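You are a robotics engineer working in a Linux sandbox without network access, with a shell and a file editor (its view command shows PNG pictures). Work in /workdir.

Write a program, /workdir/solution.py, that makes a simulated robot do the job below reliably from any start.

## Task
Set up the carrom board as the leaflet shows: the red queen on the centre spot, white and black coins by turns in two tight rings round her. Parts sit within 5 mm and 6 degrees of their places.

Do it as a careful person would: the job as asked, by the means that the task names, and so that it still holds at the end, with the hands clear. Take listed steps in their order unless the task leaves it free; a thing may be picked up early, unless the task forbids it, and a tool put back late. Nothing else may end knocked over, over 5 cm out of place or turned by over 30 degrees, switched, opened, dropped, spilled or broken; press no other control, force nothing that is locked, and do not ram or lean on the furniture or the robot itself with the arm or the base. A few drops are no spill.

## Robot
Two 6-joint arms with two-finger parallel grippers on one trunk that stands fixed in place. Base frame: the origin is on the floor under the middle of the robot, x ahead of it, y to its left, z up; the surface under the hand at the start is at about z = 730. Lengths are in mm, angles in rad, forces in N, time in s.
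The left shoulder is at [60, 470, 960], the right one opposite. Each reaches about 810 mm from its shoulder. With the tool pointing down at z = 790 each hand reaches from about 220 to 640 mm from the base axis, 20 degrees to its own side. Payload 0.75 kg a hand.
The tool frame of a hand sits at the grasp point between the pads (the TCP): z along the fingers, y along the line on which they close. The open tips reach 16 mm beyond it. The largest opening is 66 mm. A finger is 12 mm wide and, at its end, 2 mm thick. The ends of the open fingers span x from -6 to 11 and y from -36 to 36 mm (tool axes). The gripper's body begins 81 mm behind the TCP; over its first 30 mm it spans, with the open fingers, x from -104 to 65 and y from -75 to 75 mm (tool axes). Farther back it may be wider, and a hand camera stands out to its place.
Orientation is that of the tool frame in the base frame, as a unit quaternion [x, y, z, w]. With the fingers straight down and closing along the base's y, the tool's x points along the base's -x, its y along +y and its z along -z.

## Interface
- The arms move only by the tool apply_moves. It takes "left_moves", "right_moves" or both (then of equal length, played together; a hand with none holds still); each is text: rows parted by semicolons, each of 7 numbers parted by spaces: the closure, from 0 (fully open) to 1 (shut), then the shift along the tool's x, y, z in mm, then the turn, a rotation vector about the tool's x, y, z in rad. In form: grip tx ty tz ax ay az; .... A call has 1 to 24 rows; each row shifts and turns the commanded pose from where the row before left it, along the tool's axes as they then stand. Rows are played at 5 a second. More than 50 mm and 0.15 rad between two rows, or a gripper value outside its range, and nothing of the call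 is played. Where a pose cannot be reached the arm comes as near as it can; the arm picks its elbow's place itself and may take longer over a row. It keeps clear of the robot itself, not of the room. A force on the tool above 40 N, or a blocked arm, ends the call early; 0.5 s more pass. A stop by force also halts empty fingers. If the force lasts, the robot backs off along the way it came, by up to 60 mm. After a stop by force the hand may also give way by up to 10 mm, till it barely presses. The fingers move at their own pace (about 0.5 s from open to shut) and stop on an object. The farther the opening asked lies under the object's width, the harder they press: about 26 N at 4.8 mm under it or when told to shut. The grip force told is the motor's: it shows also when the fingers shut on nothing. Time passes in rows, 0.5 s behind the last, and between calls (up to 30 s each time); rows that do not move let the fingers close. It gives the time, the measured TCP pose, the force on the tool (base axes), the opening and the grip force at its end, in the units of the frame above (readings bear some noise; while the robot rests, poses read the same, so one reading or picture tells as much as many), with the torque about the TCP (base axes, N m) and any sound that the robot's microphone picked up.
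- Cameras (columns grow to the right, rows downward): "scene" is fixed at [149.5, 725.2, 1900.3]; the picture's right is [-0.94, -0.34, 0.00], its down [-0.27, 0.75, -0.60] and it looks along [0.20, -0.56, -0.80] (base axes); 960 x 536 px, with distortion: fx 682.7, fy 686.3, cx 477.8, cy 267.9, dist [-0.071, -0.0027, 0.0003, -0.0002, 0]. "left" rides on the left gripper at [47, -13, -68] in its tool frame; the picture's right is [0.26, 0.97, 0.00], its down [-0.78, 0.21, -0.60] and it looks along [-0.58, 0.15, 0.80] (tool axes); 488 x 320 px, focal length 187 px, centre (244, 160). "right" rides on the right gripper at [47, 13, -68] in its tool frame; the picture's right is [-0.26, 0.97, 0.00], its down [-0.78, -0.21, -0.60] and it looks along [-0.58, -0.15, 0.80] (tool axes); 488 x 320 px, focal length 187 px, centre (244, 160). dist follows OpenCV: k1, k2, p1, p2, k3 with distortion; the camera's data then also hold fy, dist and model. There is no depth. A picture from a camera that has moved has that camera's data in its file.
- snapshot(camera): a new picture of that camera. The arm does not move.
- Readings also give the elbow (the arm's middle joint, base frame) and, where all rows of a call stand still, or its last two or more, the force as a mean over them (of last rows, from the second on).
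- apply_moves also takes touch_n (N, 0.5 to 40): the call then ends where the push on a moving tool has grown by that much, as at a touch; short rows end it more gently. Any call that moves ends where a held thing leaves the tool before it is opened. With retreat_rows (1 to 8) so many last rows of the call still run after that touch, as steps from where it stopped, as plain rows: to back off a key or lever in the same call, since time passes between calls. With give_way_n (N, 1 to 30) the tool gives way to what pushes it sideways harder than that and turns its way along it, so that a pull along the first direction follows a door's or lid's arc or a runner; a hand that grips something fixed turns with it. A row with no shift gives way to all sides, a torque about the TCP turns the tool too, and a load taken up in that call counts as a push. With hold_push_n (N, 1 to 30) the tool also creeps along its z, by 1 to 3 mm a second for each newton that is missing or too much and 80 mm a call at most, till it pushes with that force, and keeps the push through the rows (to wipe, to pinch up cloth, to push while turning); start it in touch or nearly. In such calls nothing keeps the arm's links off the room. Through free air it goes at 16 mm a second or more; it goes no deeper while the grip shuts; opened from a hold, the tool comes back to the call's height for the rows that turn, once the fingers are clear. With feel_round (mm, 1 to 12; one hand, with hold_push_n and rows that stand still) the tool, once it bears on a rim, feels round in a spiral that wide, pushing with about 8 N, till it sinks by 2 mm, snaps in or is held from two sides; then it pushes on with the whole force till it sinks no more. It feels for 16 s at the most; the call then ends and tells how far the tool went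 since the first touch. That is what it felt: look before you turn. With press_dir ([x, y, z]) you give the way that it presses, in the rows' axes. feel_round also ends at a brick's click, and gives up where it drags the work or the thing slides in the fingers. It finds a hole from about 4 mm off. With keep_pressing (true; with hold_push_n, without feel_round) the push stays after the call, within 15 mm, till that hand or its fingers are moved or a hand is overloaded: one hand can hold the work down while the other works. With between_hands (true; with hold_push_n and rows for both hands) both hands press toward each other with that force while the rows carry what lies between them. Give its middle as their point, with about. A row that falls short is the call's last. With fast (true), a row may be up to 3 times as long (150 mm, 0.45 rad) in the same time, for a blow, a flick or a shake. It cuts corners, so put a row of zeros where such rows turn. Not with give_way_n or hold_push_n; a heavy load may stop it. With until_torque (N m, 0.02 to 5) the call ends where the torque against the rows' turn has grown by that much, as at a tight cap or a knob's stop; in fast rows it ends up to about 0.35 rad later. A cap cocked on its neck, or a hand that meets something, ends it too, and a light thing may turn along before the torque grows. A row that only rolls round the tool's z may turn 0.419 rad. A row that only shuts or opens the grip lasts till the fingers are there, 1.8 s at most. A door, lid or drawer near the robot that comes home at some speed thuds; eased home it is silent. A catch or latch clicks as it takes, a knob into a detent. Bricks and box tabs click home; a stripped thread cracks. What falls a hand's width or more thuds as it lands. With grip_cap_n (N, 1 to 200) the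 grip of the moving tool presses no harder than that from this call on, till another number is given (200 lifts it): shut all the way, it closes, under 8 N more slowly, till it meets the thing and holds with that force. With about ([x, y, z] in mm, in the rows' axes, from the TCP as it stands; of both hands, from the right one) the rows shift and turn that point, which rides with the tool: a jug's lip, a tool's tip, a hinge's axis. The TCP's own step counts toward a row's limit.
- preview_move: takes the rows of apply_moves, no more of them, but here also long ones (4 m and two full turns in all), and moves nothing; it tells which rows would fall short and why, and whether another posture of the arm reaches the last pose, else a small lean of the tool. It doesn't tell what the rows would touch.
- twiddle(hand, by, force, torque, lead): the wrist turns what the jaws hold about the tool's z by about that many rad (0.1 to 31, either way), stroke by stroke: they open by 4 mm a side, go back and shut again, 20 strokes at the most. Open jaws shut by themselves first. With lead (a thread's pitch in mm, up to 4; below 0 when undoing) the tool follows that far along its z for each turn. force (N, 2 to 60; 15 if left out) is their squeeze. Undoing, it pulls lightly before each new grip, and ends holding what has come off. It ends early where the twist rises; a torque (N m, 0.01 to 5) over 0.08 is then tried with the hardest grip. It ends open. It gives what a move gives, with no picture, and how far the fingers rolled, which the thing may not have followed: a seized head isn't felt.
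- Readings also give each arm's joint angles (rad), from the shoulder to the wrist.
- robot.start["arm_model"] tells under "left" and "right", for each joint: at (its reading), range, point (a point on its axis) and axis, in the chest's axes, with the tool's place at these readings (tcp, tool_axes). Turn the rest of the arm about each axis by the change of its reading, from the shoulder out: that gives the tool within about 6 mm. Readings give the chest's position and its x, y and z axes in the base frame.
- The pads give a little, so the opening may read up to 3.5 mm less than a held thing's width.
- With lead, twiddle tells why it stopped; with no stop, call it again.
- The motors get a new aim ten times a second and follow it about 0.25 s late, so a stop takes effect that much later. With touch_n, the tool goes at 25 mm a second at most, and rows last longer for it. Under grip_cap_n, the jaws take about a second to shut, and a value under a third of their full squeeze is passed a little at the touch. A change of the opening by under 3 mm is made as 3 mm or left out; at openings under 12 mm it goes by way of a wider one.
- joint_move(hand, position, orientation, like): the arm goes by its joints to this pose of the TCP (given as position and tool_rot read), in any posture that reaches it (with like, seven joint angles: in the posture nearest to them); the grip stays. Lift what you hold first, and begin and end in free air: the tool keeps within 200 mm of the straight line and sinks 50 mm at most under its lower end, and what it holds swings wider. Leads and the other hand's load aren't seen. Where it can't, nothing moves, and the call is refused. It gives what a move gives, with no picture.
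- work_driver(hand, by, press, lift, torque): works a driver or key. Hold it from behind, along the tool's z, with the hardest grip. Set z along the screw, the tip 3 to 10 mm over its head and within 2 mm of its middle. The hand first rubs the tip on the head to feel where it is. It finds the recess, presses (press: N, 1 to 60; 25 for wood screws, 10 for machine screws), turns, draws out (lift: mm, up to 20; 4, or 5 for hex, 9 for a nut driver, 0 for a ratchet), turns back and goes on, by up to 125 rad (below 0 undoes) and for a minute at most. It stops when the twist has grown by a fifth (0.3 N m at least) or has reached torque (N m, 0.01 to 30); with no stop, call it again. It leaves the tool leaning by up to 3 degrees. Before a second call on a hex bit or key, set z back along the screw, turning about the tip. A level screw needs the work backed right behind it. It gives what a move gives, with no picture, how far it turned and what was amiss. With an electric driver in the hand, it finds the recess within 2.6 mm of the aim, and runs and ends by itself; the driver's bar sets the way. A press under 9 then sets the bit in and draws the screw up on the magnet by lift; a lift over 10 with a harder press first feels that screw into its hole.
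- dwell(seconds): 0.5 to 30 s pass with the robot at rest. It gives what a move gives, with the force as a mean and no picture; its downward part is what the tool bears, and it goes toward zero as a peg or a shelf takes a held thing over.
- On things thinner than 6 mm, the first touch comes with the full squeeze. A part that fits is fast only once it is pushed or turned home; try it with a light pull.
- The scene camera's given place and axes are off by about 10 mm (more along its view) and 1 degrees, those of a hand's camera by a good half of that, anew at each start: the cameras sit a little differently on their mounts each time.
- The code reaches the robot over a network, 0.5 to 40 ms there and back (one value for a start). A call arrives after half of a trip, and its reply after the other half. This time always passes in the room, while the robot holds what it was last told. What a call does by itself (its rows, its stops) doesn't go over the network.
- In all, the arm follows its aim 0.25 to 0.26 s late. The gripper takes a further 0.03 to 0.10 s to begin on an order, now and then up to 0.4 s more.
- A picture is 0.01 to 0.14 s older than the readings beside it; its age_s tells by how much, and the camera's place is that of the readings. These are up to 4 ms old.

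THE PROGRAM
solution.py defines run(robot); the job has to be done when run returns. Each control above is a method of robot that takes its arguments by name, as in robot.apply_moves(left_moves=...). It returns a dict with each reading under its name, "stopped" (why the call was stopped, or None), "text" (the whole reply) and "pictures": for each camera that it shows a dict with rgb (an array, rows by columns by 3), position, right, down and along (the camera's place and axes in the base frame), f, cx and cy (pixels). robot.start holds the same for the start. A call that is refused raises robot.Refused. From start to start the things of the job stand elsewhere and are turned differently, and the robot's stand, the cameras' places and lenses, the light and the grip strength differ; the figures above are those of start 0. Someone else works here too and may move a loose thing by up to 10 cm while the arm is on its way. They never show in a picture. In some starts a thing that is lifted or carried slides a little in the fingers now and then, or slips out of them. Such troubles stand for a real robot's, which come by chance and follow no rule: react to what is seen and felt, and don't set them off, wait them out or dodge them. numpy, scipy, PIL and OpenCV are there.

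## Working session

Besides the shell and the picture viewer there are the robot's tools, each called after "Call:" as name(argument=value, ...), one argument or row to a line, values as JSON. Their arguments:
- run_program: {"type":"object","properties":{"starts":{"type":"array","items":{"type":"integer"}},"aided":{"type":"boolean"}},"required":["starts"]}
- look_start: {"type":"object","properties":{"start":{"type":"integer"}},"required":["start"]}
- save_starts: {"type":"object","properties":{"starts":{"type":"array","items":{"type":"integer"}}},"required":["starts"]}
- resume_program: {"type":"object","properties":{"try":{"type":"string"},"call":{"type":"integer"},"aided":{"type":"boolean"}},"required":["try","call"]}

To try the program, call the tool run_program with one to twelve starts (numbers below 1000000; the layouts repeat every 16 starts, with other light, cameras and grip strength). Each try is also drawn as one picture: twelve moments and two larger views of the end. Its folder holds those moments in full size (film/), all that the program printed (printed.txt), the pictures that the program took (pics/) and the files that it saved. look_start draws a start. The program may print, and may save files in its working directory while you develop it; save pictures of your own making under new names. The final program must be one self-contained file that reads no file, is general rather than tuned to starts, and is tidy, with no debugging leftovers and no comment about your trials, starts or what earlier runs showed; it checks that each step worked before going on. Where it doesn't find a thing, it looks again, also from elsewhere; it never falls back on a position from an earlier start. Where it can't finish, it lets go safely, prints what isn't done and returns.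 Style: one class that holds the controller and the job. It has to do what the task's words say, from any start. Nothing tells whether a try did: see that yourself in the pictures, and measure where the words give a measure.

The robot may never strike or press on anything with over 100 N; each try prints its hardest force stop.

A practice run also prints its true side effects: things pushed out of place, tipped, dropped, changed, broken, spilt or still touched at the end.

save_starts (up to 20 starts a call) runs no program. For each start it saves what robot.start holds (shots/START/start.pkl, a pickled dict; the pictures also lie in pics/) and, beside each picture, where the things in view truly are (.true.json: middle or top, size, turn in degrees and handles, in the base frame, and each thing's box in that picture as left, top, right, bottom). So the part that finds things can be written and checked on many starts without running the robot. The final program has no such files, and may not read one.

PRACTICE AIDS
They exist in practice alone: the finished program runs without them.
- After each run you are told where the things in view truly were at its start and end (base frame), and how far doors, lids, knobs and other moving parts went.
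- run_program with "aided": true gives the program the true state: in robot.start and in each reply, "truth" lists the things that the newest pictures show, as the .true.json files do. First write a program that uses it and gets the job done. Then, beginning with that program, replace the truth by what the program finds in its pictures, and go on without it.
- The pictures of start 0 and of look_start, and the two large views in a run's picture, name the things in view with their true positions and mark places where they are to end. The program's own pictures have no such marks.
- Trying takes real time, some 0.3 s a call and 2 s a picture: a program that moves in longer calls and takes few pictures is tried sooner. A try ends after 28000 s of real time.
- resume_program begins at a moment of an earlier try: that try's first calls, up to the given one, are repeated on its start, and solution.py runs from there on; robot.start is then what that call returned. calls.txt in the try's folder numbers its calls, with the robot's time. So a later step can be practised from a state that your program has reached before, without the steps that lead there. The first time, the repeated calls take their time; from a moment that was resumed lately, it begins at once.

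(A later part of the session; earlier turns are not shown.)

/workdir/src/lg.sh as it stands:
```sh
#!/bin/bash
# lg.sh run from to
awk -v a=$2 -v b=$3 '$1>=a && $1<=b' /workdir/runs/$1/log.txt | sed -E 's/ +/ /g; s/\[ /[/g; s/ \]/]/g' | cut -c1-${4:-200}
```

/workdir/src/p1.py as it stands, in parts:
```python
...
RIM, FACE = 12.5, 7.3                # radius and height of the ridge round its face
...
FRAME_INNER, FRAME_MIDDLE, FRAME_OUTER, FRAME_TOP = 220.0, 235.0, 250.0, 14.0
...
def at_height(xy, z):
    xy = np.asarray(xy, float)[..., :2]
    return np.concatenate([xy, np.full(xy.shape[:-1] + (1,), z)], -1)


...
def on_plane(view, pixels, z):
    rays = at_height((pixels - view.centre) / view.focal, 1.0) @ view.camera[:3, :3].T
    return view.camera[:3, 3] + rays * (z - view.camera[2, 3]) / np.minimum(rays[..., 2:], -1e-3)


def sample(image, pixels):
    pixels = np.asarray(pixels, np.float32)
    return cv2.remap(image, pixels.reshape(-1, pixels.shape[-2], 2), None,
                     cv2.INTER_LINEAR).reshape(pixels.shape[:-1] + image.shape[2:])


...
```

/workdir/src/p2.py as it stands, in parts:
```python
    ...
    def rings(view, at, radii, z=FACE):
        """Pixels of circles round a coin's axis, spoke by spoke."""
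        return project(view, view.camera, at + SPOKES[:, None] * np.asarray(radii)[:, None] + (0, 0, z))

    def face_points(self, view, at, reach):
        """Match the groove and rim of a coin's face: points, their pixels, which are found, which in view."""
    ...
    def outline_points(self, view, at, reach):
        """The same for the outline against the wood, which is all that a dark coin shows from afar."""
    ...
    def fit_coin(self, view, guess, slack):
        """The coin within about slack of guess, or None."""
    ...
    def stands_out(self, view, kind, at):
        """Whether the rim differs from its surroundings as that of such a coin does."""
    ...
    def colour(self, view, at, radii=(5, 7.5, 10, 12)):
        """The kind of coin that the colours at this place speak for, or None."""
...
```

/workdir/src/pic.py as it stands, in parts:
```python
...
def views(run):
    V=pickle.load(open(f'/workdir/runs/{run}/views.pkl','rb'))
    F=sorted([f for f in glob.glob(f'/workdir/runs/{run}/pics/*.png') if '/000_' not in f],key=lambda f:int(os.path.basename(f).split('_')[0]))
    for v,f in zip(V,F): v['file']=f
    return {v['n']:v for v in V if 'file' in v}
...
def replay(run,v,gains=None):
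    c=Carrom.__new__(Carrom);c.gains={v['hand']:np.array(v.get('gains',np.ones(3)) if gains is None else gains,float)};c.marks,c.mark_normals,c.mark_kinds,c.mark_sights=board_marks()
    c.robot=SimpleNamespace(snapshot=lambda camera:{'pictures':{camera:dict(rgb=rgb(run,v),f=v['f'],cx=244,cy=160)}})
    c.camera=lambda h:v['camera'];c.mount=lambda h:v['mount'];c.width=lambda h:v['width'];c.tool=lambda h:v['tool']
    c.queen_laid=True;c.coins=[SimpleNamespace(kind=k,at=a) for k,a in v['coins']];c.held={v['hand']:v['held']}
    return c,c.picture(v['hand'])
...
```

Call:
run_program(
  starts=[233,235,237,238,239,241],
)

```text
start 233: the program ran to its end; ended at 1119 s after 877 calls; force stops 0; side effects: none; picture: runs/037_start233/film.png
truly, at the start (base frame, mm): carrom board middle [638.0, -97.0, 744.0], turned -90.0 degrees; red queen middle [665.0, 313.0, 740.0], turned -12.0 degrees; white carrom coin middle [455.0, 295.0, 740.0], turned -12.0 degrees; white carrom coin middle [505.0, 288.0, 740.0], turned -12.0 degrees; white carrom coin middle [556.0, 275.0, 740.0], turned -12.0 degrees; white carrom coin middle [603.0, 267.0, 740.0], turned -12.0 degrees; white carrom coin middle [654.0, 253.0, 740.0], turned -12.0 degrees; white carrom coin middle [469.0, 355.0, 740.0], turned -12.0 degrees; white carrom coin middle [519.0, 343.0, 740.0], turned -12.0 degrees; white carrom coin middle [566.0, 332.0, 740.0], turned -12.0 degrees; white carrom coin middle [617.0, 324.0, 740.0], turned -12.0 degrees; black carrom coin middle [452.0, -516.0, 740.0], turned 8.0 degrees; black carrom coin middle [506.0, -506.0, 740.0], turned 8.0 degrees; black carrom coin middle [555.0, -498.0, 740.0], turned 8.0 degrees; black carrom coin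 middle [602.0, -489.0, 740.0], turned 8.0 degrees; black carrom coin middle [652.0, -484.0, 740.0], turned 8.0 degrees
truly, at the end (base frame, mm): carrom board middle [639.0, -97.0, 744.0], turned -90.0 degrees; red queen middle [638.0, -97.0, 748.0], turned -47.0 degrees; white carrom coin middle [670.0, -150.0, 748.0], turned -23.0 degrees; white carrom coin middle [624.0, -124.0, 748.0], turned -24.0 degrees; white carrom coin middle [609.0, -151.0, 748.0], turned -8.0 degrees; white carrom coin middle [672.0, -98.0, 748.0], turned -52.0 degrees; white carrom coin middle [670.0, -43.0, 748.0], turned -85.0 degrees; white carrom coin middle [577.0, -97.0, 748.0], turned -25.0 degrees; white carrom coin middle [624.0, -70.0, 748.0], turned -40.0 degrees; white carrom coin middle [607.0, -44.0, 748.0], turned -43.0 degrees; white carrom coin middle [702.0, -96.0, 748.0], turned -20.0 degrees; black carrom coin middle [654.0, -123.0, 748.0], turned 30.0 degrees; black carrom coin middle [593.0, -71.0, 748.0], turned 36.0 degrees; black carrom coin middle [656.0, -70.0, 748.0], turned 30.0 degrees; black carrom coin middle [687.0, -68.0, 748.0], turned 18.0 degrees; black carrom coin middle [592.0, -122.0, 748.0], turned 53.0 degrees
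Beginning anew: the right arm: stopped in row 2 (right hand): the force on the tool changed by as much as was asked; the commanded pose now lies on the row's line, as far along as the tool got.
Beginning anew: the right arm: stopped in row 1 (right hand): the force on the tool changed by as much as was asked; the commanded pose now lies on the row's line, as far along as the tool got.
Beginning anew: the left arm: stopped in row 1 (left hand): the force on the tool changed by as much as was asked; the commanded pose now lies on the row's line, as far along as the tool got.
Beginning anew: the right arm: stopped in row 2 (right hand): the force on the tool changed by as much as was asked; the commanded pose now lies on the row's line, as far along as the tool got.
Beginning anew: the right arm: stopped in row 1 (right hand): the force on the tool changed by as much as was asked; the commanded pose now lies on the row's line, as far along as the tool got.
Beginning anew: the left arm: stopped in row 1 (left hand): the force on the tool changed by as much as was asked; the commanded pose now lies on the row's line, as far along as the tool got.
Beginning anew: the fingers did not get down round a white coin.
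Beginning anew: the left arm: stopped in row 1 (left hand): the force on the tool changed by as much as was asked; the commanded pose now lies on the row's line, as far along as the tool got.
The board is set up; no coin is more than 2.2 mm off.
calls 877 real 768 err w0.8 b2.1 b1.2 b1.6 w1.5 w1.0 w2.2 w0.6 r0.3 b1.3 b0.9 b0.6 b0.6 w0.7 w0.6 w0.7 b1.4 b1.0 w1.2 | search52 search54 STOPd90 recover91 STOPd164 recover165 STOPd235 recover236 STOP271 recover272 STOPd328 recover329 STOPd372 recover373 17

start 235: the program ran to its end; ended at 977 s after 772 calls; force stops 0; side effects: none; picture: runs/037_start235/film.png
truly, at the start (base frame, mm): carrom board middle [538.0, -147.0, 744.0], turned -90.0 degrees; red queen middle [532.0, 255.0, 740.0], turned -8.0 degrees; white carrom coin middle [324.0, 219.0, 740.0], turned -8.0 degrees; white carrom coin middle [374.0, 217.0, 740.0], turned -8.0 degrees; white carrom coin middle [427.0, 208.0, 740.0], turned -8.0 degrees; white carrom coin middle [474.0, 204.0, 740.0], turned -8.0 degrees; white carrom coin middle [527.0, 194.0, 740.0], turned -8.0 degrees; white carrom coin middle [333.0, 280.0, 740.0], turned -8.0 degrees; white carrom coin middle [385.0, 273.0, 740.0], turned -8.0 degrees; white carrom coin middle [432.0, 266.0, 740.0], turned -8.0 degrees; white carrom coin middle [484.0, 262.0, 740.0], turned -8.0 degrees; black carrom coin middle [339.0, -553.0, 740.0], turned 1.0 degrees; black carrom coin middle [394.0, -550.0, 740.0], turned 1.0 degrees; black carrom coin middle [444.0, -549.0, 740.0], turned 1.0 degrees; black carrom coin middle [492.0, -546.0, 740.0], turned 1.0 degrees; black carrom coin middle [541.0, -547.0, 740.0], turned 1.0 degrees
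truly, at the end (base frame, mm): carrom board middle [538.0, -147.0, 744.0], turned -90.0 degrees; red queen middle [538.0, -147.0, 748.0], turned -46.0 degrees; white carrom coin middle [570.0, -201.0, 748.0], turned -14.0 degrees; white carrom coin middle [507.0, -200.0, 748.0], turned -31.0 degrees; white carrom coin middle [523.0, -121.0, 748.0], turned -26.0 degrees; white carrom coin middle [507.0, -93.0, 748.0], turned -35.0 degrees; white carrom coin middle [569.0, -94.0, 748.0], turned -45.0 degrees; white carrom coin middle [477.0, -148.0, 748.0], turned -16.0 degrees; white carrom coin middle [523.0, -174.0, 748.0], turned -24.0 degrees; white carrom coin middle [570.0, -147.0, 748.0], turned -46.0 degrees; white carrom coin middle [600.0, -147.0, 748.0], turned -42.0 degrees; black carrom coin middle [538.0, -201.0, 748.0], turned 7.0 degrees; black carrom coin middle [507.0, -147.0, 748.0], turned 22.0 degrees; black carrom coin middle [585.0, -174.0, 748.0], turned 24.0 degrees; black carrom coin middle [539.0, -92.0, 748.0], turned 27.0 degrees; black carrom coin middle [585.0, -120.0, 748.0], turned 36.0 degrees
Beginning anew: a black coin is no longer where it was seen.
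Beginning anew: the right arm: stopped in row 1 (right hand): the force on the tool changed by as much as was asked; the commanded pose now lies on the row's line, as far along as the tool got.
Beginning anew: the left arm: stopped in row 1 (left hand): the force on the tool changed by as much as was asked; the commanded pose now lies on the row's line, as far along as the tool got.
Beginning anew: the left arm: stopped in row 1 (left hand): the force on the tool changed by as much as was asked; the commanded pose now lies on the row's line, as far along as the tool got.
Beginning anew: the left arm: stopped in row 1 (left hand): the force on the tool changed by as much as was asked; the commanded pose now lies on the row's line, as far along as the tool got.
Beginning anew: the right arm: stopped in row 1 (right hand): the force on the tool changed by as much as was asked; the commanded pose now lies on the row's line, as far along as the tool got.
Beginning anew: the left arm: stopped in row 1 (left hand): the force on the tool changed by as much as was asked; the commanded pose now lies on the row's line, as far along as the tool got.
Beginning anew: the right arm: stopped in row 1 (right hand): the force on the tool changed by as much as was asked; the commanded pose now lies on the row's line, as far along as the tool got.
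The board is set up; no coin is more than 1.4 mm off.
calls 772 real 644 err w0.3 b0.2 b1.4 b0.7 w0.3 w0.8 w0.8 w0.7 r0.6 b1.0 b1.2 b0.6 b0.1 w0.6 w1.2 w0.5 b0.6 b0.3 w0.5 | search52 search54 recover153 STOPd167 recover168 STOPd247 recover248 STOP289 recover290 STOPd299 recover300 STOPd318 recover319 STOPd575 17

start 237: the program ran to its end; ended at 917 s after 731 calls; force stops 0; side effects: none; picture: runs/037_start237/film.png
truly, at the start (base frame, mm): carrom board middle [538.0, -97.0, 744.0], turned -90.0 degrees; red queen middle [542.0, 298.0, 740.0], turned -9.0 degrees; white carrom coin middle [333.0, 267.0, 740.0], turned -9.0 degrees; white carrom coin middle [384.0, 263.0, 740.0], turned -9.0 degrees; white carrom coin middle [436.0, 254.0, 740.0], turned -9.0 degrees; white carrom coin middle [483.0, 249.0, 740.0], turned -9.0 degrees; white carrom coin middle [535.0, 238.0, 740.0], turned -9.0 degrees; white carrom coin middle [344.0, 327.0, 740.0], turned -9.0 degrees; white carrom coin middle [395.0, 319.0, 740.0], turned -9.0 degrees; white carrom coin middle [442.0, 311.0, 740.0], turned -9.0 degrees; white carrom coin middle [493.0, 306.0, 740.0], turned -9.0 degrees; black carrom coin middle [357.0, -496.0, 740.0], turned 5.0 degrees; black carrom coin middle [411.0, -489.0, 740.0], turned 5.0 degrees; black carrom coin middle [460.0, -485.0, 740.0], turned 5.0 degrees; black carrom coin middle [508.0, -479.0, 740.0], turned 5.0 degrees; black carrom coin middle [558.0, -476.0, 740.0], turned 5.0 degrees
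truly, at the end (base frame, mm): carrom board middle [539.0, -96.0, 744.0], turned -90.0 degrees; red queen middle [539.0, -97.0, 748.0], turned -46.0 degrees; white carrom coin middle [571.0, -150.0, 748.0], turned -16.0 degrees; white carrom coin middle [524.0, -123.0, 748.0], turned -25.0 degrees; white carrom coin middle [570.0, -97.0, 748.0], turned -33.0 degrees; white carrom coin middle [510.0, -149.0, 748.0], turned -37.0 degrees; white carrom coin middle [570.0, -43.0, 748.0], turned -46.0 degrees; white carrom coin middle [478.0, -96.0, 748.0], turned -31.0 degrees; white carrom coin middle [524.0, -69.0, 748.0], turned -18.0 degrees; white carrom coin middle [508.0, -43.0, 748.0], turned -41.0 degrees; white carrom coin middle [601.0, -96.0, 748.0], turned -43.0 degrees; black carrom coin middle [492.0, -123.0, 748.0], turned 7.0 degrees; black carrom coin middle [508.0, -97.0, 748.0], turned 18.0 degrees; black carrom coin middle [584.0, -123.0, 748.0], turned 18.0 degrees; black carrom coin middle [539.0, -43.0, 748.0], turned 22.0 degrees; black carrom coin middle [585.0, -70.0, 748.0], turned 33.0 degrees
Beginning anew: the left arm: stopped in row 1 (left hand): the force on the tool changed by as much as was asked; the commanded pose now lies on the row's line, as far along as the tool got.
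Beginning anew: the right arm: stopped in row 3 (right hand): the force on the tool changed by as much as was asked; the commanded pose now lies on the row's line, as far along as the tool got.
Beginning anew: the right arm: stopped in row 24 (right hand): the held thing left the tool; the commanded pose is now the measured one.
The board is set up; no coin is more than 1.8 mm off.
calls 731 real 606 err w0.6 b0.4 b0.6 b0.5 w0.7 w0.2 w0.6 w1.8 r0.2 b0.8 b0.8 b0.4 b0.8 w0.6 w1.0 w1.5 b0.5 b1.1 w1.5 | search52 search54 STOPd309 recover310 STOPd545 recover546 recover654 7

start 238: the program ran to its end; ended at 936 s after 723 calls; force stops 0; side effects: none; picture: runs/037_start238/film.png
truly, at the start (base frame, mm): carrom board middle [538.0, -97.0, 744.0], turned -90.0 degrees; red queen middle [535.0, 307.0, 740.0], turned -7.0 degrees; white carrom coin middle [328.0, 270.0, 740.0], turned -7.0 degrees; white carrom coin middle [378.0, 268.0, 740.0], turned -7.0 degrees; white carrom coin middle [430.0, 260.0, 740.0], turned -7.0 degrees; white carrom coin middle [478.0, 256.0, 740.0], turned -7.0 degrees; white carrom coin middle [530.0, 247.0, 740.0], turned -7.0 degrees; white carrom coin middle [336.0, 331.0, 740.0], turned -7.0 degrees; white carrom coin middle [388.0, 324.0, 740.0], turned -7.0 degrees; white carrom coin middle [436.0, 317.0, 740.0], turned -7.0 degrees; white carrom coin middle [487.0, 314.0, 740.0], turned -7.0 degrees; black carrom coin middle [323.0, -498.0, 740.0], turned -1.0 degrees; black carrom coin middle [377.0, -496.0, 740.0], turned -1.0 degrees; black carrom coin middle [427.0, -497.0, 740.0], turned -1.0 degrees; black carrom coin middle [475.0, -495.0, 740.0], turned -1.0 degrees; black carrom coin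 middle [525.0, -498.0, 740.0], turned -1.0 degrees
truly, at the end (base frame, mm): carrom board middle [539.0, -95.0, 744.0], turned -90.0 degrees; red queen middle [540.0, -95.0, 748.0], turned -46.0 degrees; white carrom coin middle [572.0, -149.0, 748.0], turned -9.0 degrees; white carrom coin middle [525.0, -121.0, 748.0], turned -15.0 degrees; white carrom coin middle [507.0, -148.0, 748.0], turned -29.0 degrees; white carrom coin middle [508.0, -42.0, 748.0], turned -43.0 degrees; white carrom coin middle [570.0, -42.0, 748.0], turned -43.0 degrees; white carrom coin middle [478.0, -96.0, 748.0], turned -28.0 degrees; white carrom coin middle [524.0, -68.0, 748.0], turned -36.0 degrees; white carrom coin middle [570.0, -95.0, 748.0], turned -44.0 degrees; white carrom coin middle [601.0, -95.0, 748.0], turned -45.0 degrees; black carrom coin middle [540.0, -148.0, 748.0], turned -5.0 degrees; black carrom coin middle [509.0, -94.0, 748.0], turned 7.0 degrees; black carrom coin middle [585.0, -121.0, 748.0], turned 12.0 degrees; black carrom coin middle [540.0, -42.0, 748.0], turned 15.0 degrees; black carrom coin middle [494.0, -68.0, 748.0], turned 23.0 degrees
Beginning anew: the left arm: stopped in row 1 (left hand): the force on the tool changed by as much as was asked; the commanded pose now lies on the row's line, as far along as the tool got.
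Beginning anew: a black coin is no longer where it was seen.
Beginning anew: the right arm: stopped in row 1 (right hand): the force on the tool changed by as much as was asked; the commanded pose now lies on the row's line, as far along as the tool got.
The board is set up; no coin is more than 2.0 mm off.
calls 723 real 612 err w0.1 b1.2 b0.1 b1.4 w0.6 w0.9 w1.0 w0.7 r0.4 b1.6 b1.3 b1.5 b1.9 w1.4 w0.6 w1.3 b0.8 b0.7 w2.0 | search52 search58 STOPd304 recover305 recover464 STOPd559 recover560 7

start 239: the program ran to its end; ended at 1043 s after 778 calls; force stops 0; side effects: none; picture: runs/037_start239/film.png
truly, at the start (base frame, mm): carrom board middle [540.0, -89.0, 744.0], turned -91.0 degrees; red queen middle [537.0, 311.0, 740.0], turned -2.0 degrees; white carrom coin middle [334.0, 254.0, 740.0], turned -2.0 degrees; white carrom coin middle [385.0, 256.0, 740.0], turned -2.0 degrees; white carrom coin middle [437.0, 254.0, 740.0], turned -2.0 degrees; white carrom coin middle [485.0, 255.0, 740.0], turned -2.0 degrees; white carrom coin middle [538.0, 250.0, 740.0], turned -2.0 degrees; white carrom coin middle [337.0, 315.0, 740.0], turned -2.0 degrees; white carrom coin middle [389.0, 314.0, 740.0], turned -2.0 degrees; white carrom coin middle [437.0, 311.0, 740.0], turned -2.0 degrees; white carrom coin middle [488.0, 313.0, 740.0], turned -2.0 degrees; black carrom coin middle [339.0, -485.0, 740.0], turned -1.0 degrees; black carrom coin middle [393.0, -484.0, 740.0], turned -1.0 degrees; black carrom coin middle [443.0, -484.0, 740.0], turned -1.0 degrees; black carrom coin middle [491.0, -482.0, 740.0], turned -1.0 degrees; black carrom coin middle [541.0, -484.0, 740.0], turned -1.0 degrees
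truly, at the end (base frame, mm): carrom board middle [541.0, -88.0, 744.0], turned -91.0 degrees; red queen middle [541.0, -88.0, 748.0], turned -43.0 degrees; white carrom coin middle [338.0, 255.0, 740.0], turned -1.0 degrees; white carrom coin middle [479.0, -86.0, 748.0], turned -22.0 degrees; white carrom coin middle [525.0, -61.0, 748.0], turned -25.0 degrees; white carrom coin middle [511.0, -34.0, 748.0], turned -37.0 degrees; white carrom coin middle [573.0, -34.0, 748.0], turned -43.0 degrees; white carrom coin middle [571.0, -141.0, 748.0], turned -7.0 degrees; white carrom coin middle [525.0, -113.0, 748.0], turned -23.0 degrees; white carrom coin middle [572.0, -88.0, 748.0], turned -44.0 degrees; white carrom coin middle [603.0, -90.0, 748.0], turned -40.0 degrees; black carrom coin middle [493.0, -113.0, 748.0], turned 4.0 degrees; black carrom coin middle [495.0, -59.0, 748.0], turned 5.0 degrees; black carrom coin middle [557.0, -62.0, 748.0], turned 8.0 degrees; black carrom coin middle [541.0, -34.0, 748.0], turned 17.0 degrees; black carrom coin middle [588.0, -63.0, 748.0], turned 24.0 degrees
Beginning anew: the right arm: stopped in row 1 (right hand): the force on the tool changed by as much as was asked; the commanded pose now lies on the row's line, as far along as the tool got.
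Beginning anew: the left arm: stopped in row 1 (left hand): the force on the tool changed by as much as was asked; the commanded pose now lies on the row's line, as far along as the tool got.
Beginning anew: the left arm: stopped in row 1 (left hand): the force on the tool changed by as much as was asked; the commanded pose now lies on the row's line, as far along as the tool got.
Beginning anew: the left arm: stopped in row 1 (left hand): the force on the tool changed by as much as was asked; the commanded pose now lies on the row's line, as far along as the tool got.
Beginning anew: the right arm: stopped in row 3 (right hand): the force on the tool changed by as much as was asked; the commanded pose now lies on the row's line, as far along as the tool got.
Beginning anew: the left arm: stopped in row 3 (left hand): the force on the tool changed by as much as was asked; the commanded pose now lies on the row's line, as far along as the tool got.
Giving up: a black coin was not found.
Not done: the black coin at [ -0. -53.] mm from the centre spot.
Not done: the white coin at [-31. -53.] mm from the centre spot.
calls 778 real 697 err w1.4 b0.5 b1.1 b0.2 w0.9 w0.7 w1.1 w0.5 r0.5 b0.9 b0.9 b0.6 b0.9 w1.7 w0.8 w2.0 b0.8 - - | search52 search54 STOPd160 recover161 search168 STOPd288 recover289 STOP329 recover330 STOPd339 recover340 STOPd356 recover357 STOPd609 16

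start 241: the program ran to its end; ended at 1050 s after 788 calls; force stops 0; side effects: none; picture: runs/037_start241/film.png
truly, at the start (base frame, mm): carrom board middle [538.0, -97.0, 744.0], turned -90.0 degrees; red queen middle [538.0, 304.0, 740.0], turned -8.0 degrees; white carrom coin middle [330.0, 268.0, 740.0], turned -8.0 degrees; white carrom coin middle [381.0, 265.0, 740.0], turned -8.0 degrees; white carrom coin middle [433.0, 257.0, 740.0], turned -8.0 degrees; white carrom coin middle [480.0, 253.0, 740.0], turned -8.0 degrees; white carrom coin middle [533.0, 243.0, 740.0], turned -8.0 degrees; white carrom coin middle [339.0, 329.0, 740.0], turned -8.0 degrees; white carrom coin middle [391.0, 322.0, 740.0], turned -8.0 degrees; white carrom coin middle [438.0, 314.0, 740.0], turned -8.0 degrees; white carrom coin middle [489.0, 310.0, 740.0], turned -8.0 degrees; black carrom coin middle [326.0, -494.0, 740.0], turned -5.0 degrees; black carrom coin middle [380.0, -496.0, 740.0], turned -5.0 degrees; black carrom coin middle [430.0, -499.0, 740.0], turned -5.0 degrees; black carrom coin middle [479.0, -501.0, 740.0], turned -5.0 degrees; black carrom coin middle [334.0, -436.0, 740.0], turned -5.0 degrees
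truly, at the end (base frame, mm): carrom board middle [539.0, -96.0, 744.0], turned -90.0 degrees; red queen middle [539.0, -96.0, 748.0], turned -46.0 degrees; white carrom coin middle [569.0, -150.0, 748.0], turned -9.0 degrees; white carrom coin middle [405.0, 220.0, 746.0], turned -6.0 degrees; white carrom coin middle [524.0, -69.0, 748.0], turned -27.0 degrees; white carrom coin middle [570.0, -44.0, 748.0], turned -44.0 degrees; white carrom coin middle [478.0, -96.0, 748.0], turned -20.0 degrees; white carrom coin middle [522.0, -124.0, 748.0], turned -25.0 degrees; white carrom coin middle [570.0, -96.0, 748.0], turned -41.0 degrees; white carrom coin middle [600.0, -96.0, 748.0], turned -43.0 degrees; black carrom coin middle [492.0, -123.0, 748.0], turned -6.0 degrees; black carrom coin middle [508.0, -97.0, 748.0], turned 9.0 degrees; black carrom coin middle [585.0, -122.0, 748.0], turned 7.0 degrees; black carrom coin middle [554.0, -70.0, 748.0], turned 12.0 degrees; black carrom coin middle [586.0, -69.0, 748.0], turned 23.0 degrees; black carrom coin middle [553.0, -123.0, 748.0], turned -9.0 degrees
Beginning anew: the right arm: stopped in row 1 (right hand): the force on the tool changed by as much as was asked; the commanded pose now lies on the row's line, as far along as the tool got.
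Beginning anew: the left arm: stopped in row 2 (left hand): the force on the tool changed by as much as was asked; the commanded pose now lies on the row's line, as far along as the tool got.
Beginning anew: the left arm: stopped in row 1 (left hand): the force on the tool changed by as much as was asked; the commanded pose now lies on the row's line, as far along as the tool got.
Beginning anew: the left arm: stopped in row 1 (left hand): the force on the tool changed by as much as was asked; the commanded pose now lies on the row's line, as far along as the tool got.
Beginning anew: the right arm: stopped in row 1 (right hand): the force on the tool changed by as much as was asked; the commanded pose now lies on the row's line, as far along as the tool got.
Beginning anew: a black coin is no longer where it was seen.
Beginning anew: the left arm: stopped in row 1 (left hand): the force on the tool changed by as much as was asked; the commanded pose now lies on the row's line, as far along as the tool got.
Giving up: a black coin was not found.
Not done: the black coin at [ -0. -53.] mm from the centre spot.
Not done: the white coin at [-31. -53.] mm from the centre spot.
calls 788 real 697 err w1.3 b1.7 b1.1 b0.6 w0.2 w1.9 w0.8 w1.3 r0.8 b0.8 b1.2 b1.0 b1.5 w1.3 w1.0 w1.3 b0.7 - - | search52 search54 STOPd156 recover157 search164 STOPd286 recover287 STOP330 recover331 STOPd340 recover341 STOPd357 recover358 recover521 17
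```

```bash
cd /workdir/src && ./lg.sh 037_start239 152 232 150 | grep -v drive | head -70; cat pic.py
```

```text
153 look 0 heel [-50.4 -346.7 23.7] [46.8 20.8] corr [0. 0. 0.]
153 coin [-39.3 -336.4 -9.1] rel [15.2 -1. -32.9] sup 0.75
155 look 0 heel [-44.5 -345. 3.2] [47.1 19.5] corr [0. 0. 0.]
155 coin [-40.7 -336.2 -10.5] rel [9.1 3.2 -13.7] sup 0.79
157 look 0 heel [-43.6 -341. -9.4] [47.8 18.8] corr [0. 0. 0.]
157 coin [-40. -336.7 -10.1] rel [5.6 0.3 -0.7] sup 0.82
158 opening r 0.0 28.3 33.0
159 LAY [15.4 26.7 0.]
161 STOP the right arm: stopped in row 1 (right hand): the force on the tool changed by as much as [-31.6 -247. 26.8]
161 RECOVER
166 look 1 heel [-43.7 -269. 111.8] [56.2 19.1] corr [1.1 -0.4 0.7]
166 seen b-91.4,-341.5,-16(0.6) b-88.1,-400.9,-14(0.5) b-144.2,-340.6,-14(0.5)
168 look 1 heel [-14.2 -24. 88.4] [60.7 18.6] corr [-0.1 -0.5 0.2]
168 seen b-1.1,53.5,-0(0.6) w30.6,55.4,0(0.5) b46.6,26.5,-0(0.5)
168 STATE w2.1 b0.4 b1.1 - - - - - - - - - - - - - - - - | loose bbbbbbrwwwwwwww
168 SEARCH black 8 23 [(array([-31.6, -247. , 0.]), 110.0)]
170 look 1 heel [-44.7 -269.2 111.2] [56.3 19.1] corr [0.1 -0.5 -0.]
170 seen b-91.0,-341.5,-16(0.6) b-144.8,-341.2,-15(0.5) b-88.2,-401.6,-14(0.5)
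172 look 1 heel [-46.6 -265.9 54.7] [56.4 19.] corr [-0.2 0.1 0.2]
172 seen 
174 look 1 heel [-74.1 -341.9 109.8] [53.1 18.9] corr [-0.3 -0.1 -0.2]
174 seen b-89.7,-339.4,-13(0.8) b-143.4,-339.3,-14(0.8) b-87.8,-400.3,-15(0.7) b-193.0,-344.2,-15(0.6) b-139.9,-401.6,-15(0.6) b-196.0,-404.7,-16(0.5)
176 look 1 heel [-69.6 -153.4 112.] [67.9 18.7] corr [-0.4 0.6 -0.1]
176 seen 
178 look 1 heel [47.9 -335.8 107.2] [36.1 19.] corr [0.3 -1.2 -0.6]
178 seen b-94.0,-338.9,-15(0.6)
180 look 1 heel [51.2 -169.1 108.8] [47.3 18.6] corr [0.1 -0.4 0.4]
180 seen 
182 look 0 heel [-185.6 -344.6 111.6] [68.6 18.9] corr [0. 0. 0.]
182 seen b-140.2,-339.5,-10(0.8) b-188.6,-344.2,-12(0.8) b-87.1,-339.7,-11(0.7) b-191.4,-404.7,-15(0.6)
184 look 1 heel [-181. -153.1 111.] [88.1 19.] corr [-1.5 0.8 -0.1]
184 seen 
186 look 0 heel [-81.2 -470.2 109.5] [34.2 18.7] corr [0. 0. 0.]
186 seen b-144.3,-332.4,-13(0.9) b-90.6,-333.0,-13(0.9) b-88.1,-393.6,-12(0.8) b-138.9,-395.0,-10(0.5)
188 look 0 heel [44.8 -469. 109.1] [21.4 18.7] corr [0. 0. 0.]
188 seen 
190 look 0 heel [-196.1 -470.6 110.9] [43.2 19.1] corr [0. 0. 0.]
190 seen b-190.3,-338.1,-13(0.8) b-192.2,-398.1,-12(0.8) b-138.0,-397.2,-7(0.6)
192 look 1 heel [-264. -85.7 111.5] [105. 19.1] corr [-0.6 0.2 0.2]
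192 seen 
194 look 1 heel [-68.3 37.1 107.6] [68.9 18.8] corr [1.1 -0.9 -0.7]
194 seen w30.9,55.5,-0(0.9) b-0.7,53.8,-0(0.8) b46.5,26.4,-0(0.5)
196 look 1 heel [-180.2 36.5 110.9] [87.2 19.2] corr [-0.3 0.8 0.8]
196 seen 
199 look 1 heel [53.7 199.6 107.5] [-52.4 22.] corr [0.5 -1.9 0.6]
199 seen w30.5,54.9,-0(0.9) b46.5,26.7,-0(0.6) b-0.6,53.6,-0(0.5)
201 look 1 heel [-73.3 221.6 109.9] [-65.3 18.9] corr [-1.3 -0.4 -0.3]
201 seen w-111.8,341.2,-10(0.8)
203 look 1 heel [-181.9 223.2 112.1] [-84.6 18.6] corr [-1.4 -0.8 -0.2]
203 seen w-163.4,343.0,-11(0.9) w-213.8,338.3,-9(0.8)
205 look 0 heel [-73.2 353. 110.3] [-61.2 18.8] corr [0. 0. 0.]
205 seen w-63.4,341.4,-10(0.9) w-111.1,339.0,-11(0.9) w-113.4,397.6,-12(0.9) w-162.3,399.0,-11(0.9) w-61.1,399.6,-9(0.7) w-165.1,340.0,-11(0.5) r-12.2
207 look 1 heel [50.7 349.6 109.3] [-42.3 18.9] corr [-0. 0.3 -0.]
207 seen w-64.4,400.5,-12(1.0) r-16.4,401.1,-15(0.8) w-66.3,341.4,-11(0.6)
209 look 0 heel [-182.4 355.4 111.6] [-80.8 19.2] corr [0. 0. 0.]
209 seen w-107.4,340.8,-11(1.0) w-158.3,400.4,-11(1.0) w-161.0,342.2,-11(1.0) w-210.8,400.5,-11(1.0) w-211.8,338.2,-11(0.9) w-59.6,343.0,-11(0.8) w-56
211 look 0 heel [-75.8 470.1 112.8] [-52.5 18.7] corr [0. 0. 0.]
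211 seen w-59.8,400.7,-9(1.0) w-62.0,342.3,-10(0.9) w-164.2,339.6,-13(0.7) w-110.0,339.0,-12(0.7) w-111.8,397.3,-12(0.7) r-11.1,401.0,-9(0.6) w-160.4,
213 look 0 heel [48.2 470. 109.9] [-34.5 18.7] corr [0. 0. 0.]
213 seen r-13.8,397.5,-11(0.4)
215 look 0 heel [-186.3 470.5 111.] [-69.8 19.2] corr [0. 0. 0.]
215 seen w-156.8,399.9,-9(1.0) w-209.1,399.5,-11(0.9) w-210.5,336.8,-12(0.9) w-108.8,399.4,-6(0.7)
215 PICK right black [-88.1 -393.6 -11.7] [49.3 18.9] t 277.7 181
217 look 0 heel [-96.6 -406.6 19.] [47.8 20.5] corr [0. 0. 0.]
217 coin [-86.8 -396.3 -10.2] rel [14.2 -0.3 -29.2] sup 0.76
219 look 0 heel [-92.4 -405. 1.4] [48.6 19.7] corr [0. 0. 0.]
219 coin [-87.1 -396.7 -10.8] rel [9.8 1.5 -12.2] sup 0.79
221 look 0 heel [-91.6 -402.4 -9.6] [48.8 19.3] corr [0. 0. 0.]
221 coin [-87. -396.8 -10.6] rel [7.3 0.2 -1.1] sup 0.80
222 opening r 0.0 28.7 32.9
import sys,pickle,os,glob
sys.path.insert(0,'/workdir/dev')
exec(open('/workdir/src/p1.py').read()+open('/workdir/src/p2.py').read()+open('/workdir/src/p3.py').read()+open('/workdir/src/p4.py').read())
from sheet import sheet
np.set_printoptions(precision=2,suppress=True,linewidth=180)
def views(run):
    V=pickle.load(open(f'/workdir/runs/{run}/views.pkl','rb'))
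    F=sorted([f for f in glob.glob(f'/workdir/runs/{run}/pics/*.png') if '/000_' not in f],key=lambda f:int(os.path.basename(f).split('_')[0]))
    for v,f in zip(V,F): v['file']=f
    return {v['n']:v for v in V if 'file' in v}
def rgb(run,v): return cv2.imread(v['file'])[...,::-1].copy()
def replay(run,v,gains=None):
    c=Carrom.__new__(Carrom);c.gains={v['hand']:np.array(v.get('gains',np.ones(3)) if gains is None else gains,float)};c.marks,c.mark_normals,c.mark_kinds,c.mark_sights=board_marks()
    c.robot=SimpleNamespace(snapshot=lambda camera:{'pictures':{camera:dict(rgb=rgb(run,v),f=v['f'],cx=244,cy=160)}})
    c.camera=lambda h:v['camera'];c.mount=lambda h:v['mount'];c.width=lambda h:v['width'];c.tool=lambda h:v['tool']
    c.queen_laid=True;c.coins=[SimpleNamespace(kind=k,at=a) for k,a in v['coins']];c.held={v['hand']:v['held']}
    return c,c.picture(v['hand'])
def dots(im,U,col,k,o):
    for u in U:
        cv2.circle(im,tuple(int(x) for x in np.clip((u-o+.5)*k-.5,-9,9999).round()),1 if k>2 else 0,col,-1)
if __name__=='__main__':
    run=sys.argv[1];V=views(run);ims=[];mode=sys.argv[2]
    k,o,sz,cols={'z':(3,np.array([140,20]),(200,170),3),'f':(1,np.array([0,0]),(488,320),4),'m':(2,np.array([110,0]),(260,200),3)}[mode[0]]
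    for n in sys.argv[3:]:
        for n in([m for m in V if int(n.split('-')[0])<=m<=int(n.split('-')[-1])]):
            v=V[n];c,view=replay(run,v)
            im=cv2.resize(rgb(run,v)[o[1]:o[1]+sz[1],o[0]:o[0]+sz[0]],None,fx=k,fy=k,interpolation=cv2.INTER_CUBIC)
            if 'o' in mode:
                for kind,g,at,s in v['fits']:
                    if at is not None: dots(im,c.rings(view,at,[14.3])[:,0],{'white':(0,0,255),'black':(255,255,0),'red':(0,255,255)}[kind],k,o)
                if v['on']: dots(im,project(view,view.camera,c.marks),(0,255,0),k,o)
            cv2.putText(im,str(n),(5,im.shape[0]-8),0,0.7,(0,255,255),2);ims.append(im)
    sheet(ims,min(cols,len(ims)))
```

View /workdir/runs/037_start239/film.png

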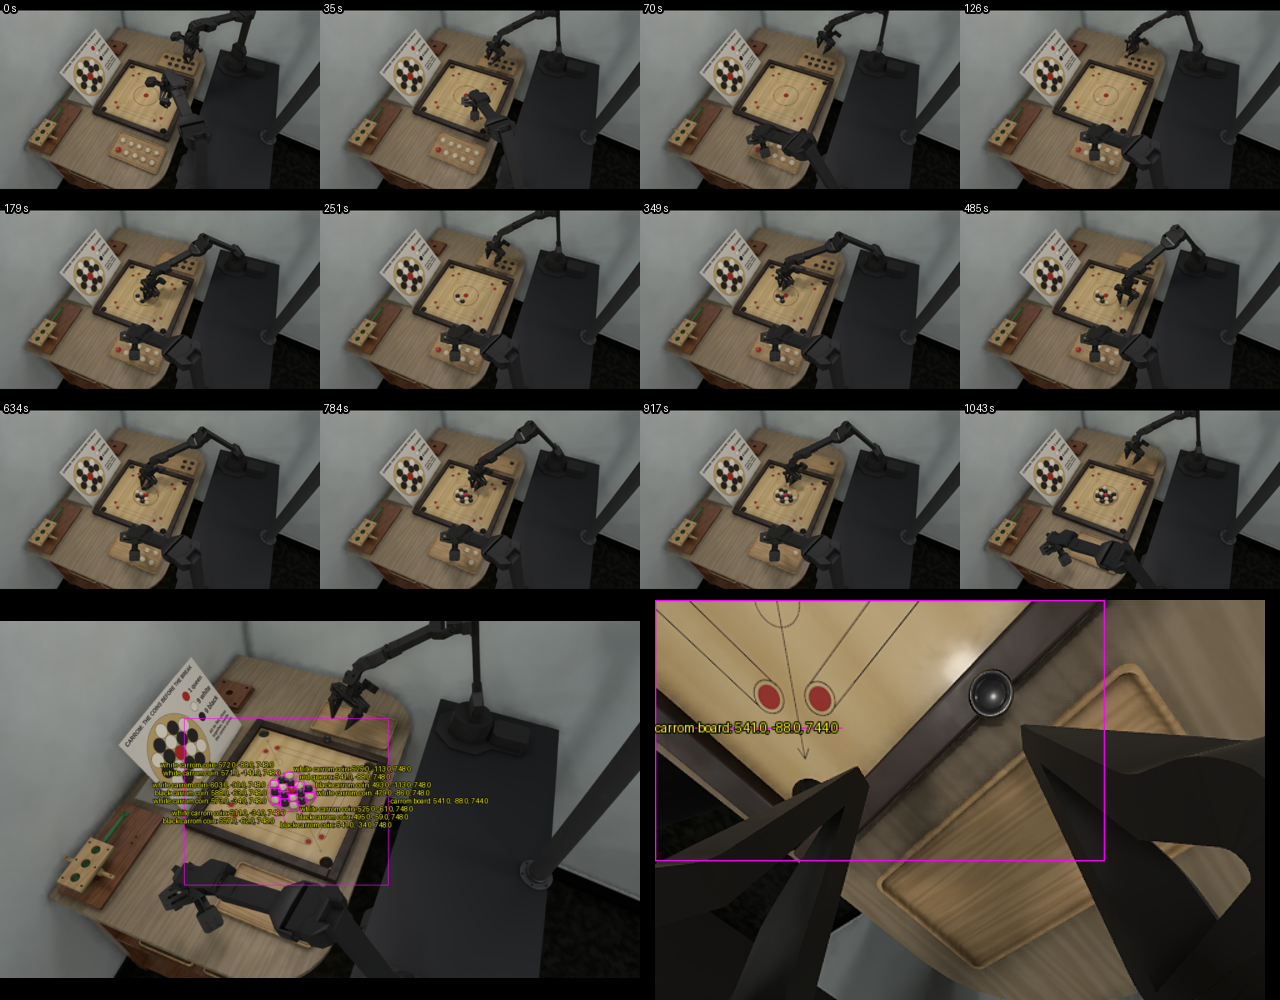

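```bash
cd /workdir/src && python3 pic.py 037_start239 fo 166 170 172 174 176 178 180 && cp ../tmp/a.png ../tmp/b.png && ./lg.sh 037_start241 156 172 150 | grep -v drive && python3 pic.py 037_start241 fo 162-176
```

```text
157 STOP the right arm: stopped in row 1 (right hand): the force on the tool changed by as much as [-74. -247.6 27.]
157 RECOVER
162 look 1 heel [-86.8 -269. 112.6] [59.8 19.1] corr [0.2 0.6 0.7]
162 seen b-108.0,-406.0,-14(0.6) b-157.9,-340.5,-15(0.6) b-207.2,-340.7,-15(0.5)
164 look 1 heel [-13.4 -22.9 89.1] [59.9 18.5] corr [-0.6 0. -0.6]
164 seen b0.0,53.3,-0(0.7) w31.6,52.9,0(0.5) b47.3,27.5,-0(0.5)
164 STATE w0.9 b1.4 b0.1 - - - - - - - - - - - - - - - - | loose bbbbbbrwwwwwwww
164 SEARCH black 8 23 [(array([-74. , -247.6, 0.]), 110.0)]
166 look 1 heel [-85.2 -270.4 112.7] [59.5 19.] corr [-0.5 0.2 -0.1]
166 seen b-158.0,-341.0,-15(0.5) b-206.7,-340.5,-14(0.5) b-107.9,-405.4,-13(0.5)
168 look 1 heel [-87.2 -268.9 57.1] [59.6 19.] corr [-0.8 0.3 -0.1]
168 seen 
170 look 1 heel [-75.2 -340.1 112.2] [49.5 19.2] corr [0.1 -0.1 0.1]
170 seen b-158.6,-338.4,-15(0.7) b-108.9,-403.8,-14(0.6) b-160.2,-400.0,-14(0.6) b-59.3,-406.4,-16(0.5) b-205.3,-340.3,-7(0.4)
172 look 1 heel [-90.2 -282.7 56.3] [59. 18.8] corr [-0.3 -0.1 -0.2]
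172 seen 
```

View /workdir/tmp/b.png

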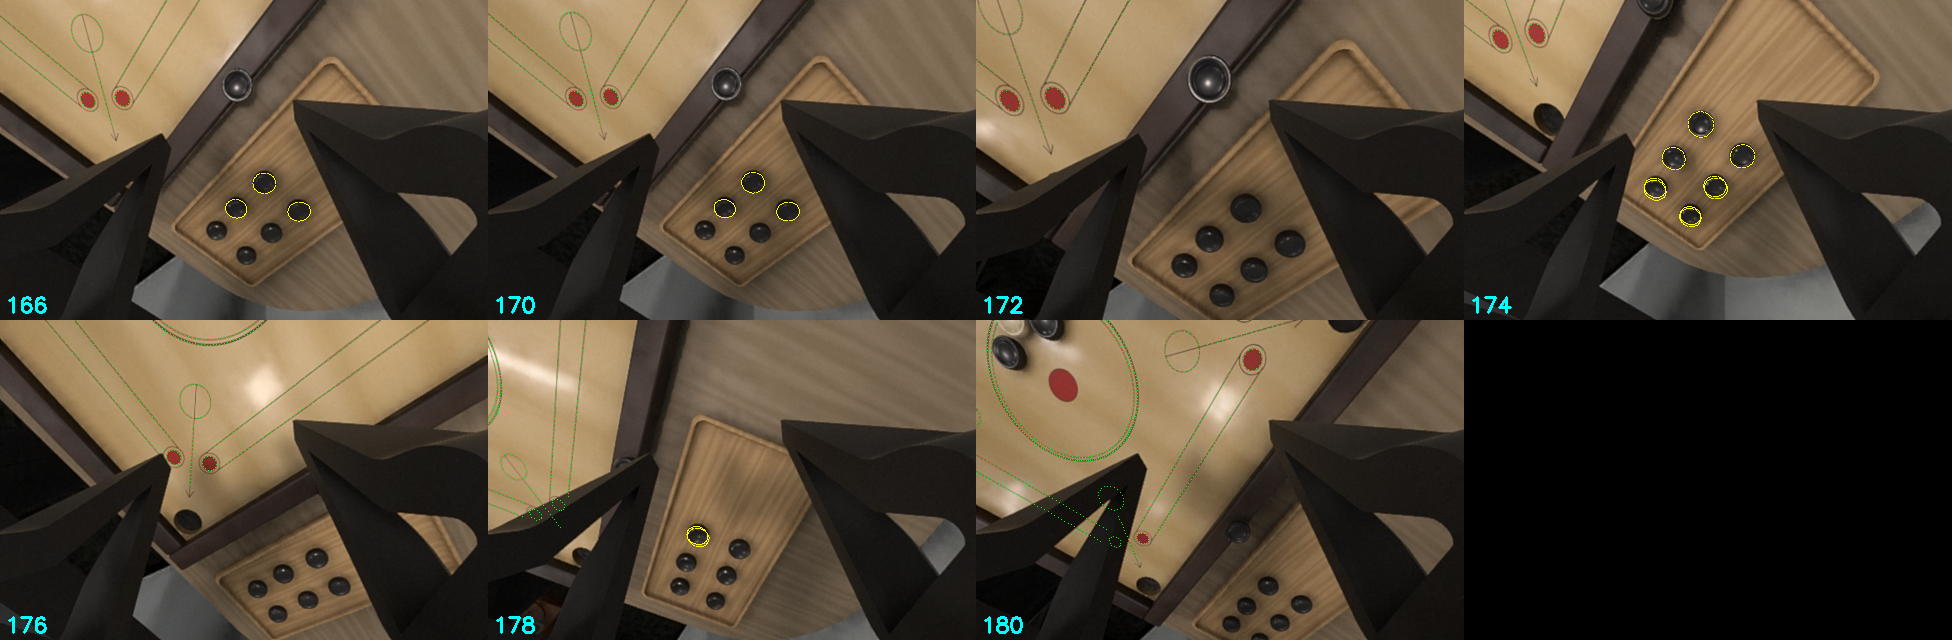

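View /workdir/tmp/a.png

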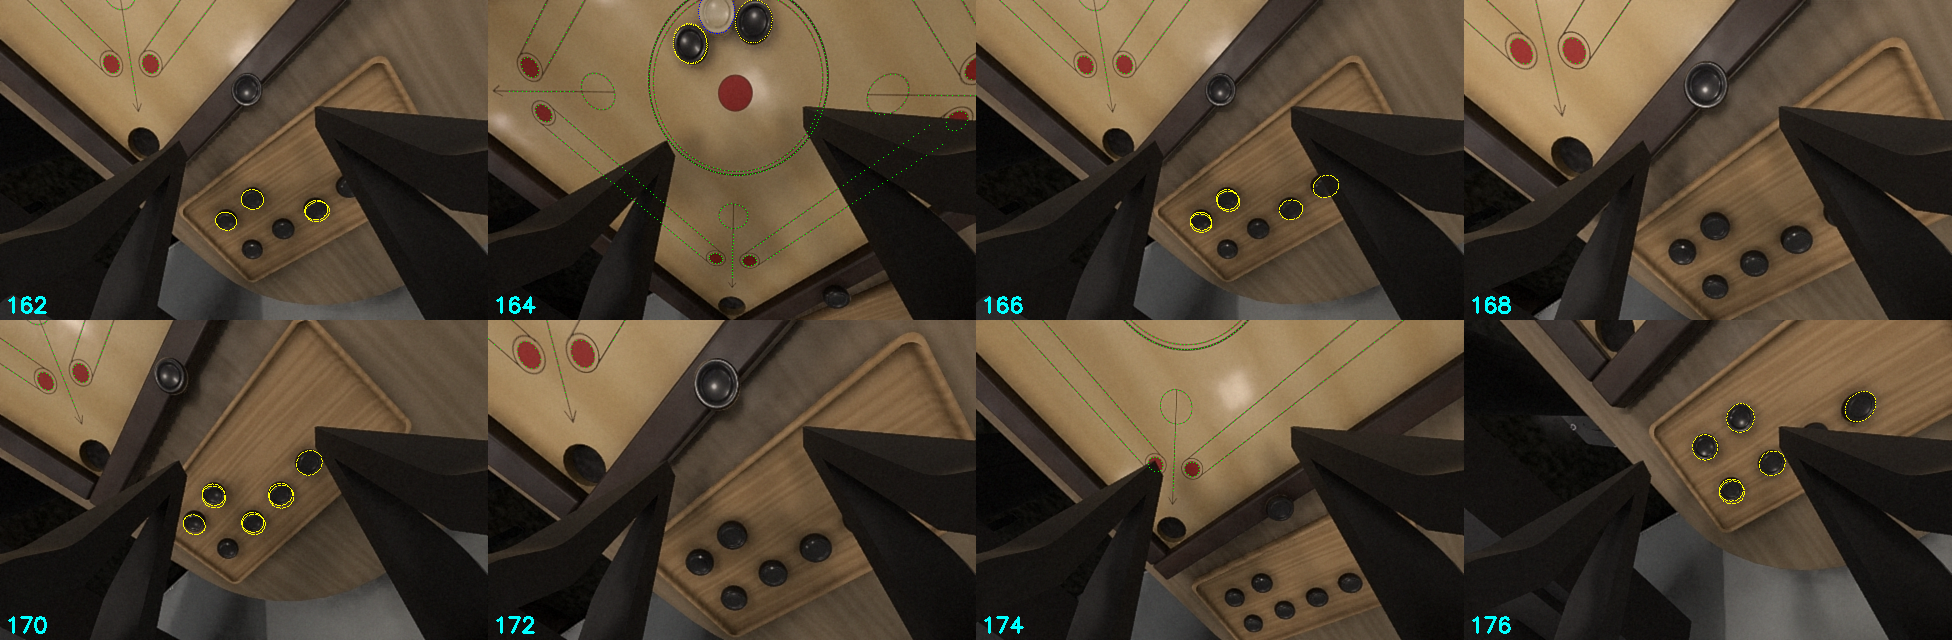

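```bash
cd /workdir/src && cat > t50.py <<'E'
from pic import *
for run,ns,px in (('037_start239',(166,170,172,180),((237,85),(238,84),(233,79),(263,211))),('037_start241',(162,166,168,170,172,174),((246,89),(244,89),(242,85),(171,56),(229,63),(304,188)))):
    V=views(run)
    for n,p in zip(ns,px):
        c,view=replay(run,V[n])
        g=at_height(on_plane(view,np.array(p,float),FRAME_TOP+FACE),FRAME_TOP)
        f=c.face_points(view,g,2.0);o=c.outline_points(view,g,2.0)
        pixels=c.rings(view,g,(12.3,14.5,17.5))
        print(run[-3:],n,g,c.colour(view,g),c.stands_out(view,'black',g),'face %.2f outl %.2f'%(f[2].mean(),o[2].mean()),'rim %.2f warm %.2f'%(np.median(sample(view.relief,pixels)@(1,-1,0)),np.percentile(sample(view.warmth, pixels) @ (-1, 0, 1), 70)),c.fit_coin(view,g,2.0))
E
python3 t50.py
```

```text
239 166 [ -26.7  -243.68   14.  ] black False face 1.00 outl 0.87 rim 0.21 warm 0.16 None
239 170 [ -26.68 -243.91   14.  ] black False face 1.00 outl 0.80 rim 0.26 warm 0.15 None
239 172 [ -26.23 -243.46   14.  ] black False face 1.00 outl 0.78 rim 0.12 warm 0.14 None
239 180 [ -24.57 -243.91   14.  ] black False face 0.43 outl 0.73 rim -0.07 warm 0.16 None
241 162 [ -70.55 -242.51   14.  ] black False face 0.97 outl 0.97 rim 0.13 warm 0.16 None
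241 166 [ -70.18 -242.77   14.  ] black False face 1.00 outl 0.95 rim -0.00 warm 0.17 None
241 168 [ -70.43 -243.18   14.  ] black False face 1.00 outl 0.93 rim 0.11 warm 0.16 None
241 170 [ -70.38 -245.02   14.  ] black False face 0.73 outl 0.87 rim -0.17 warm 0.16 None
241 172 [ -69.85 -242.64   14.  ] black False face 1.00 outl 0.87 rim 0.17 warm 0.15 None
241 174 [ -69.96 -242.22   14.  ] black False face 0.35 outl 0.83 rim -0.02 warm 0.27 None
```

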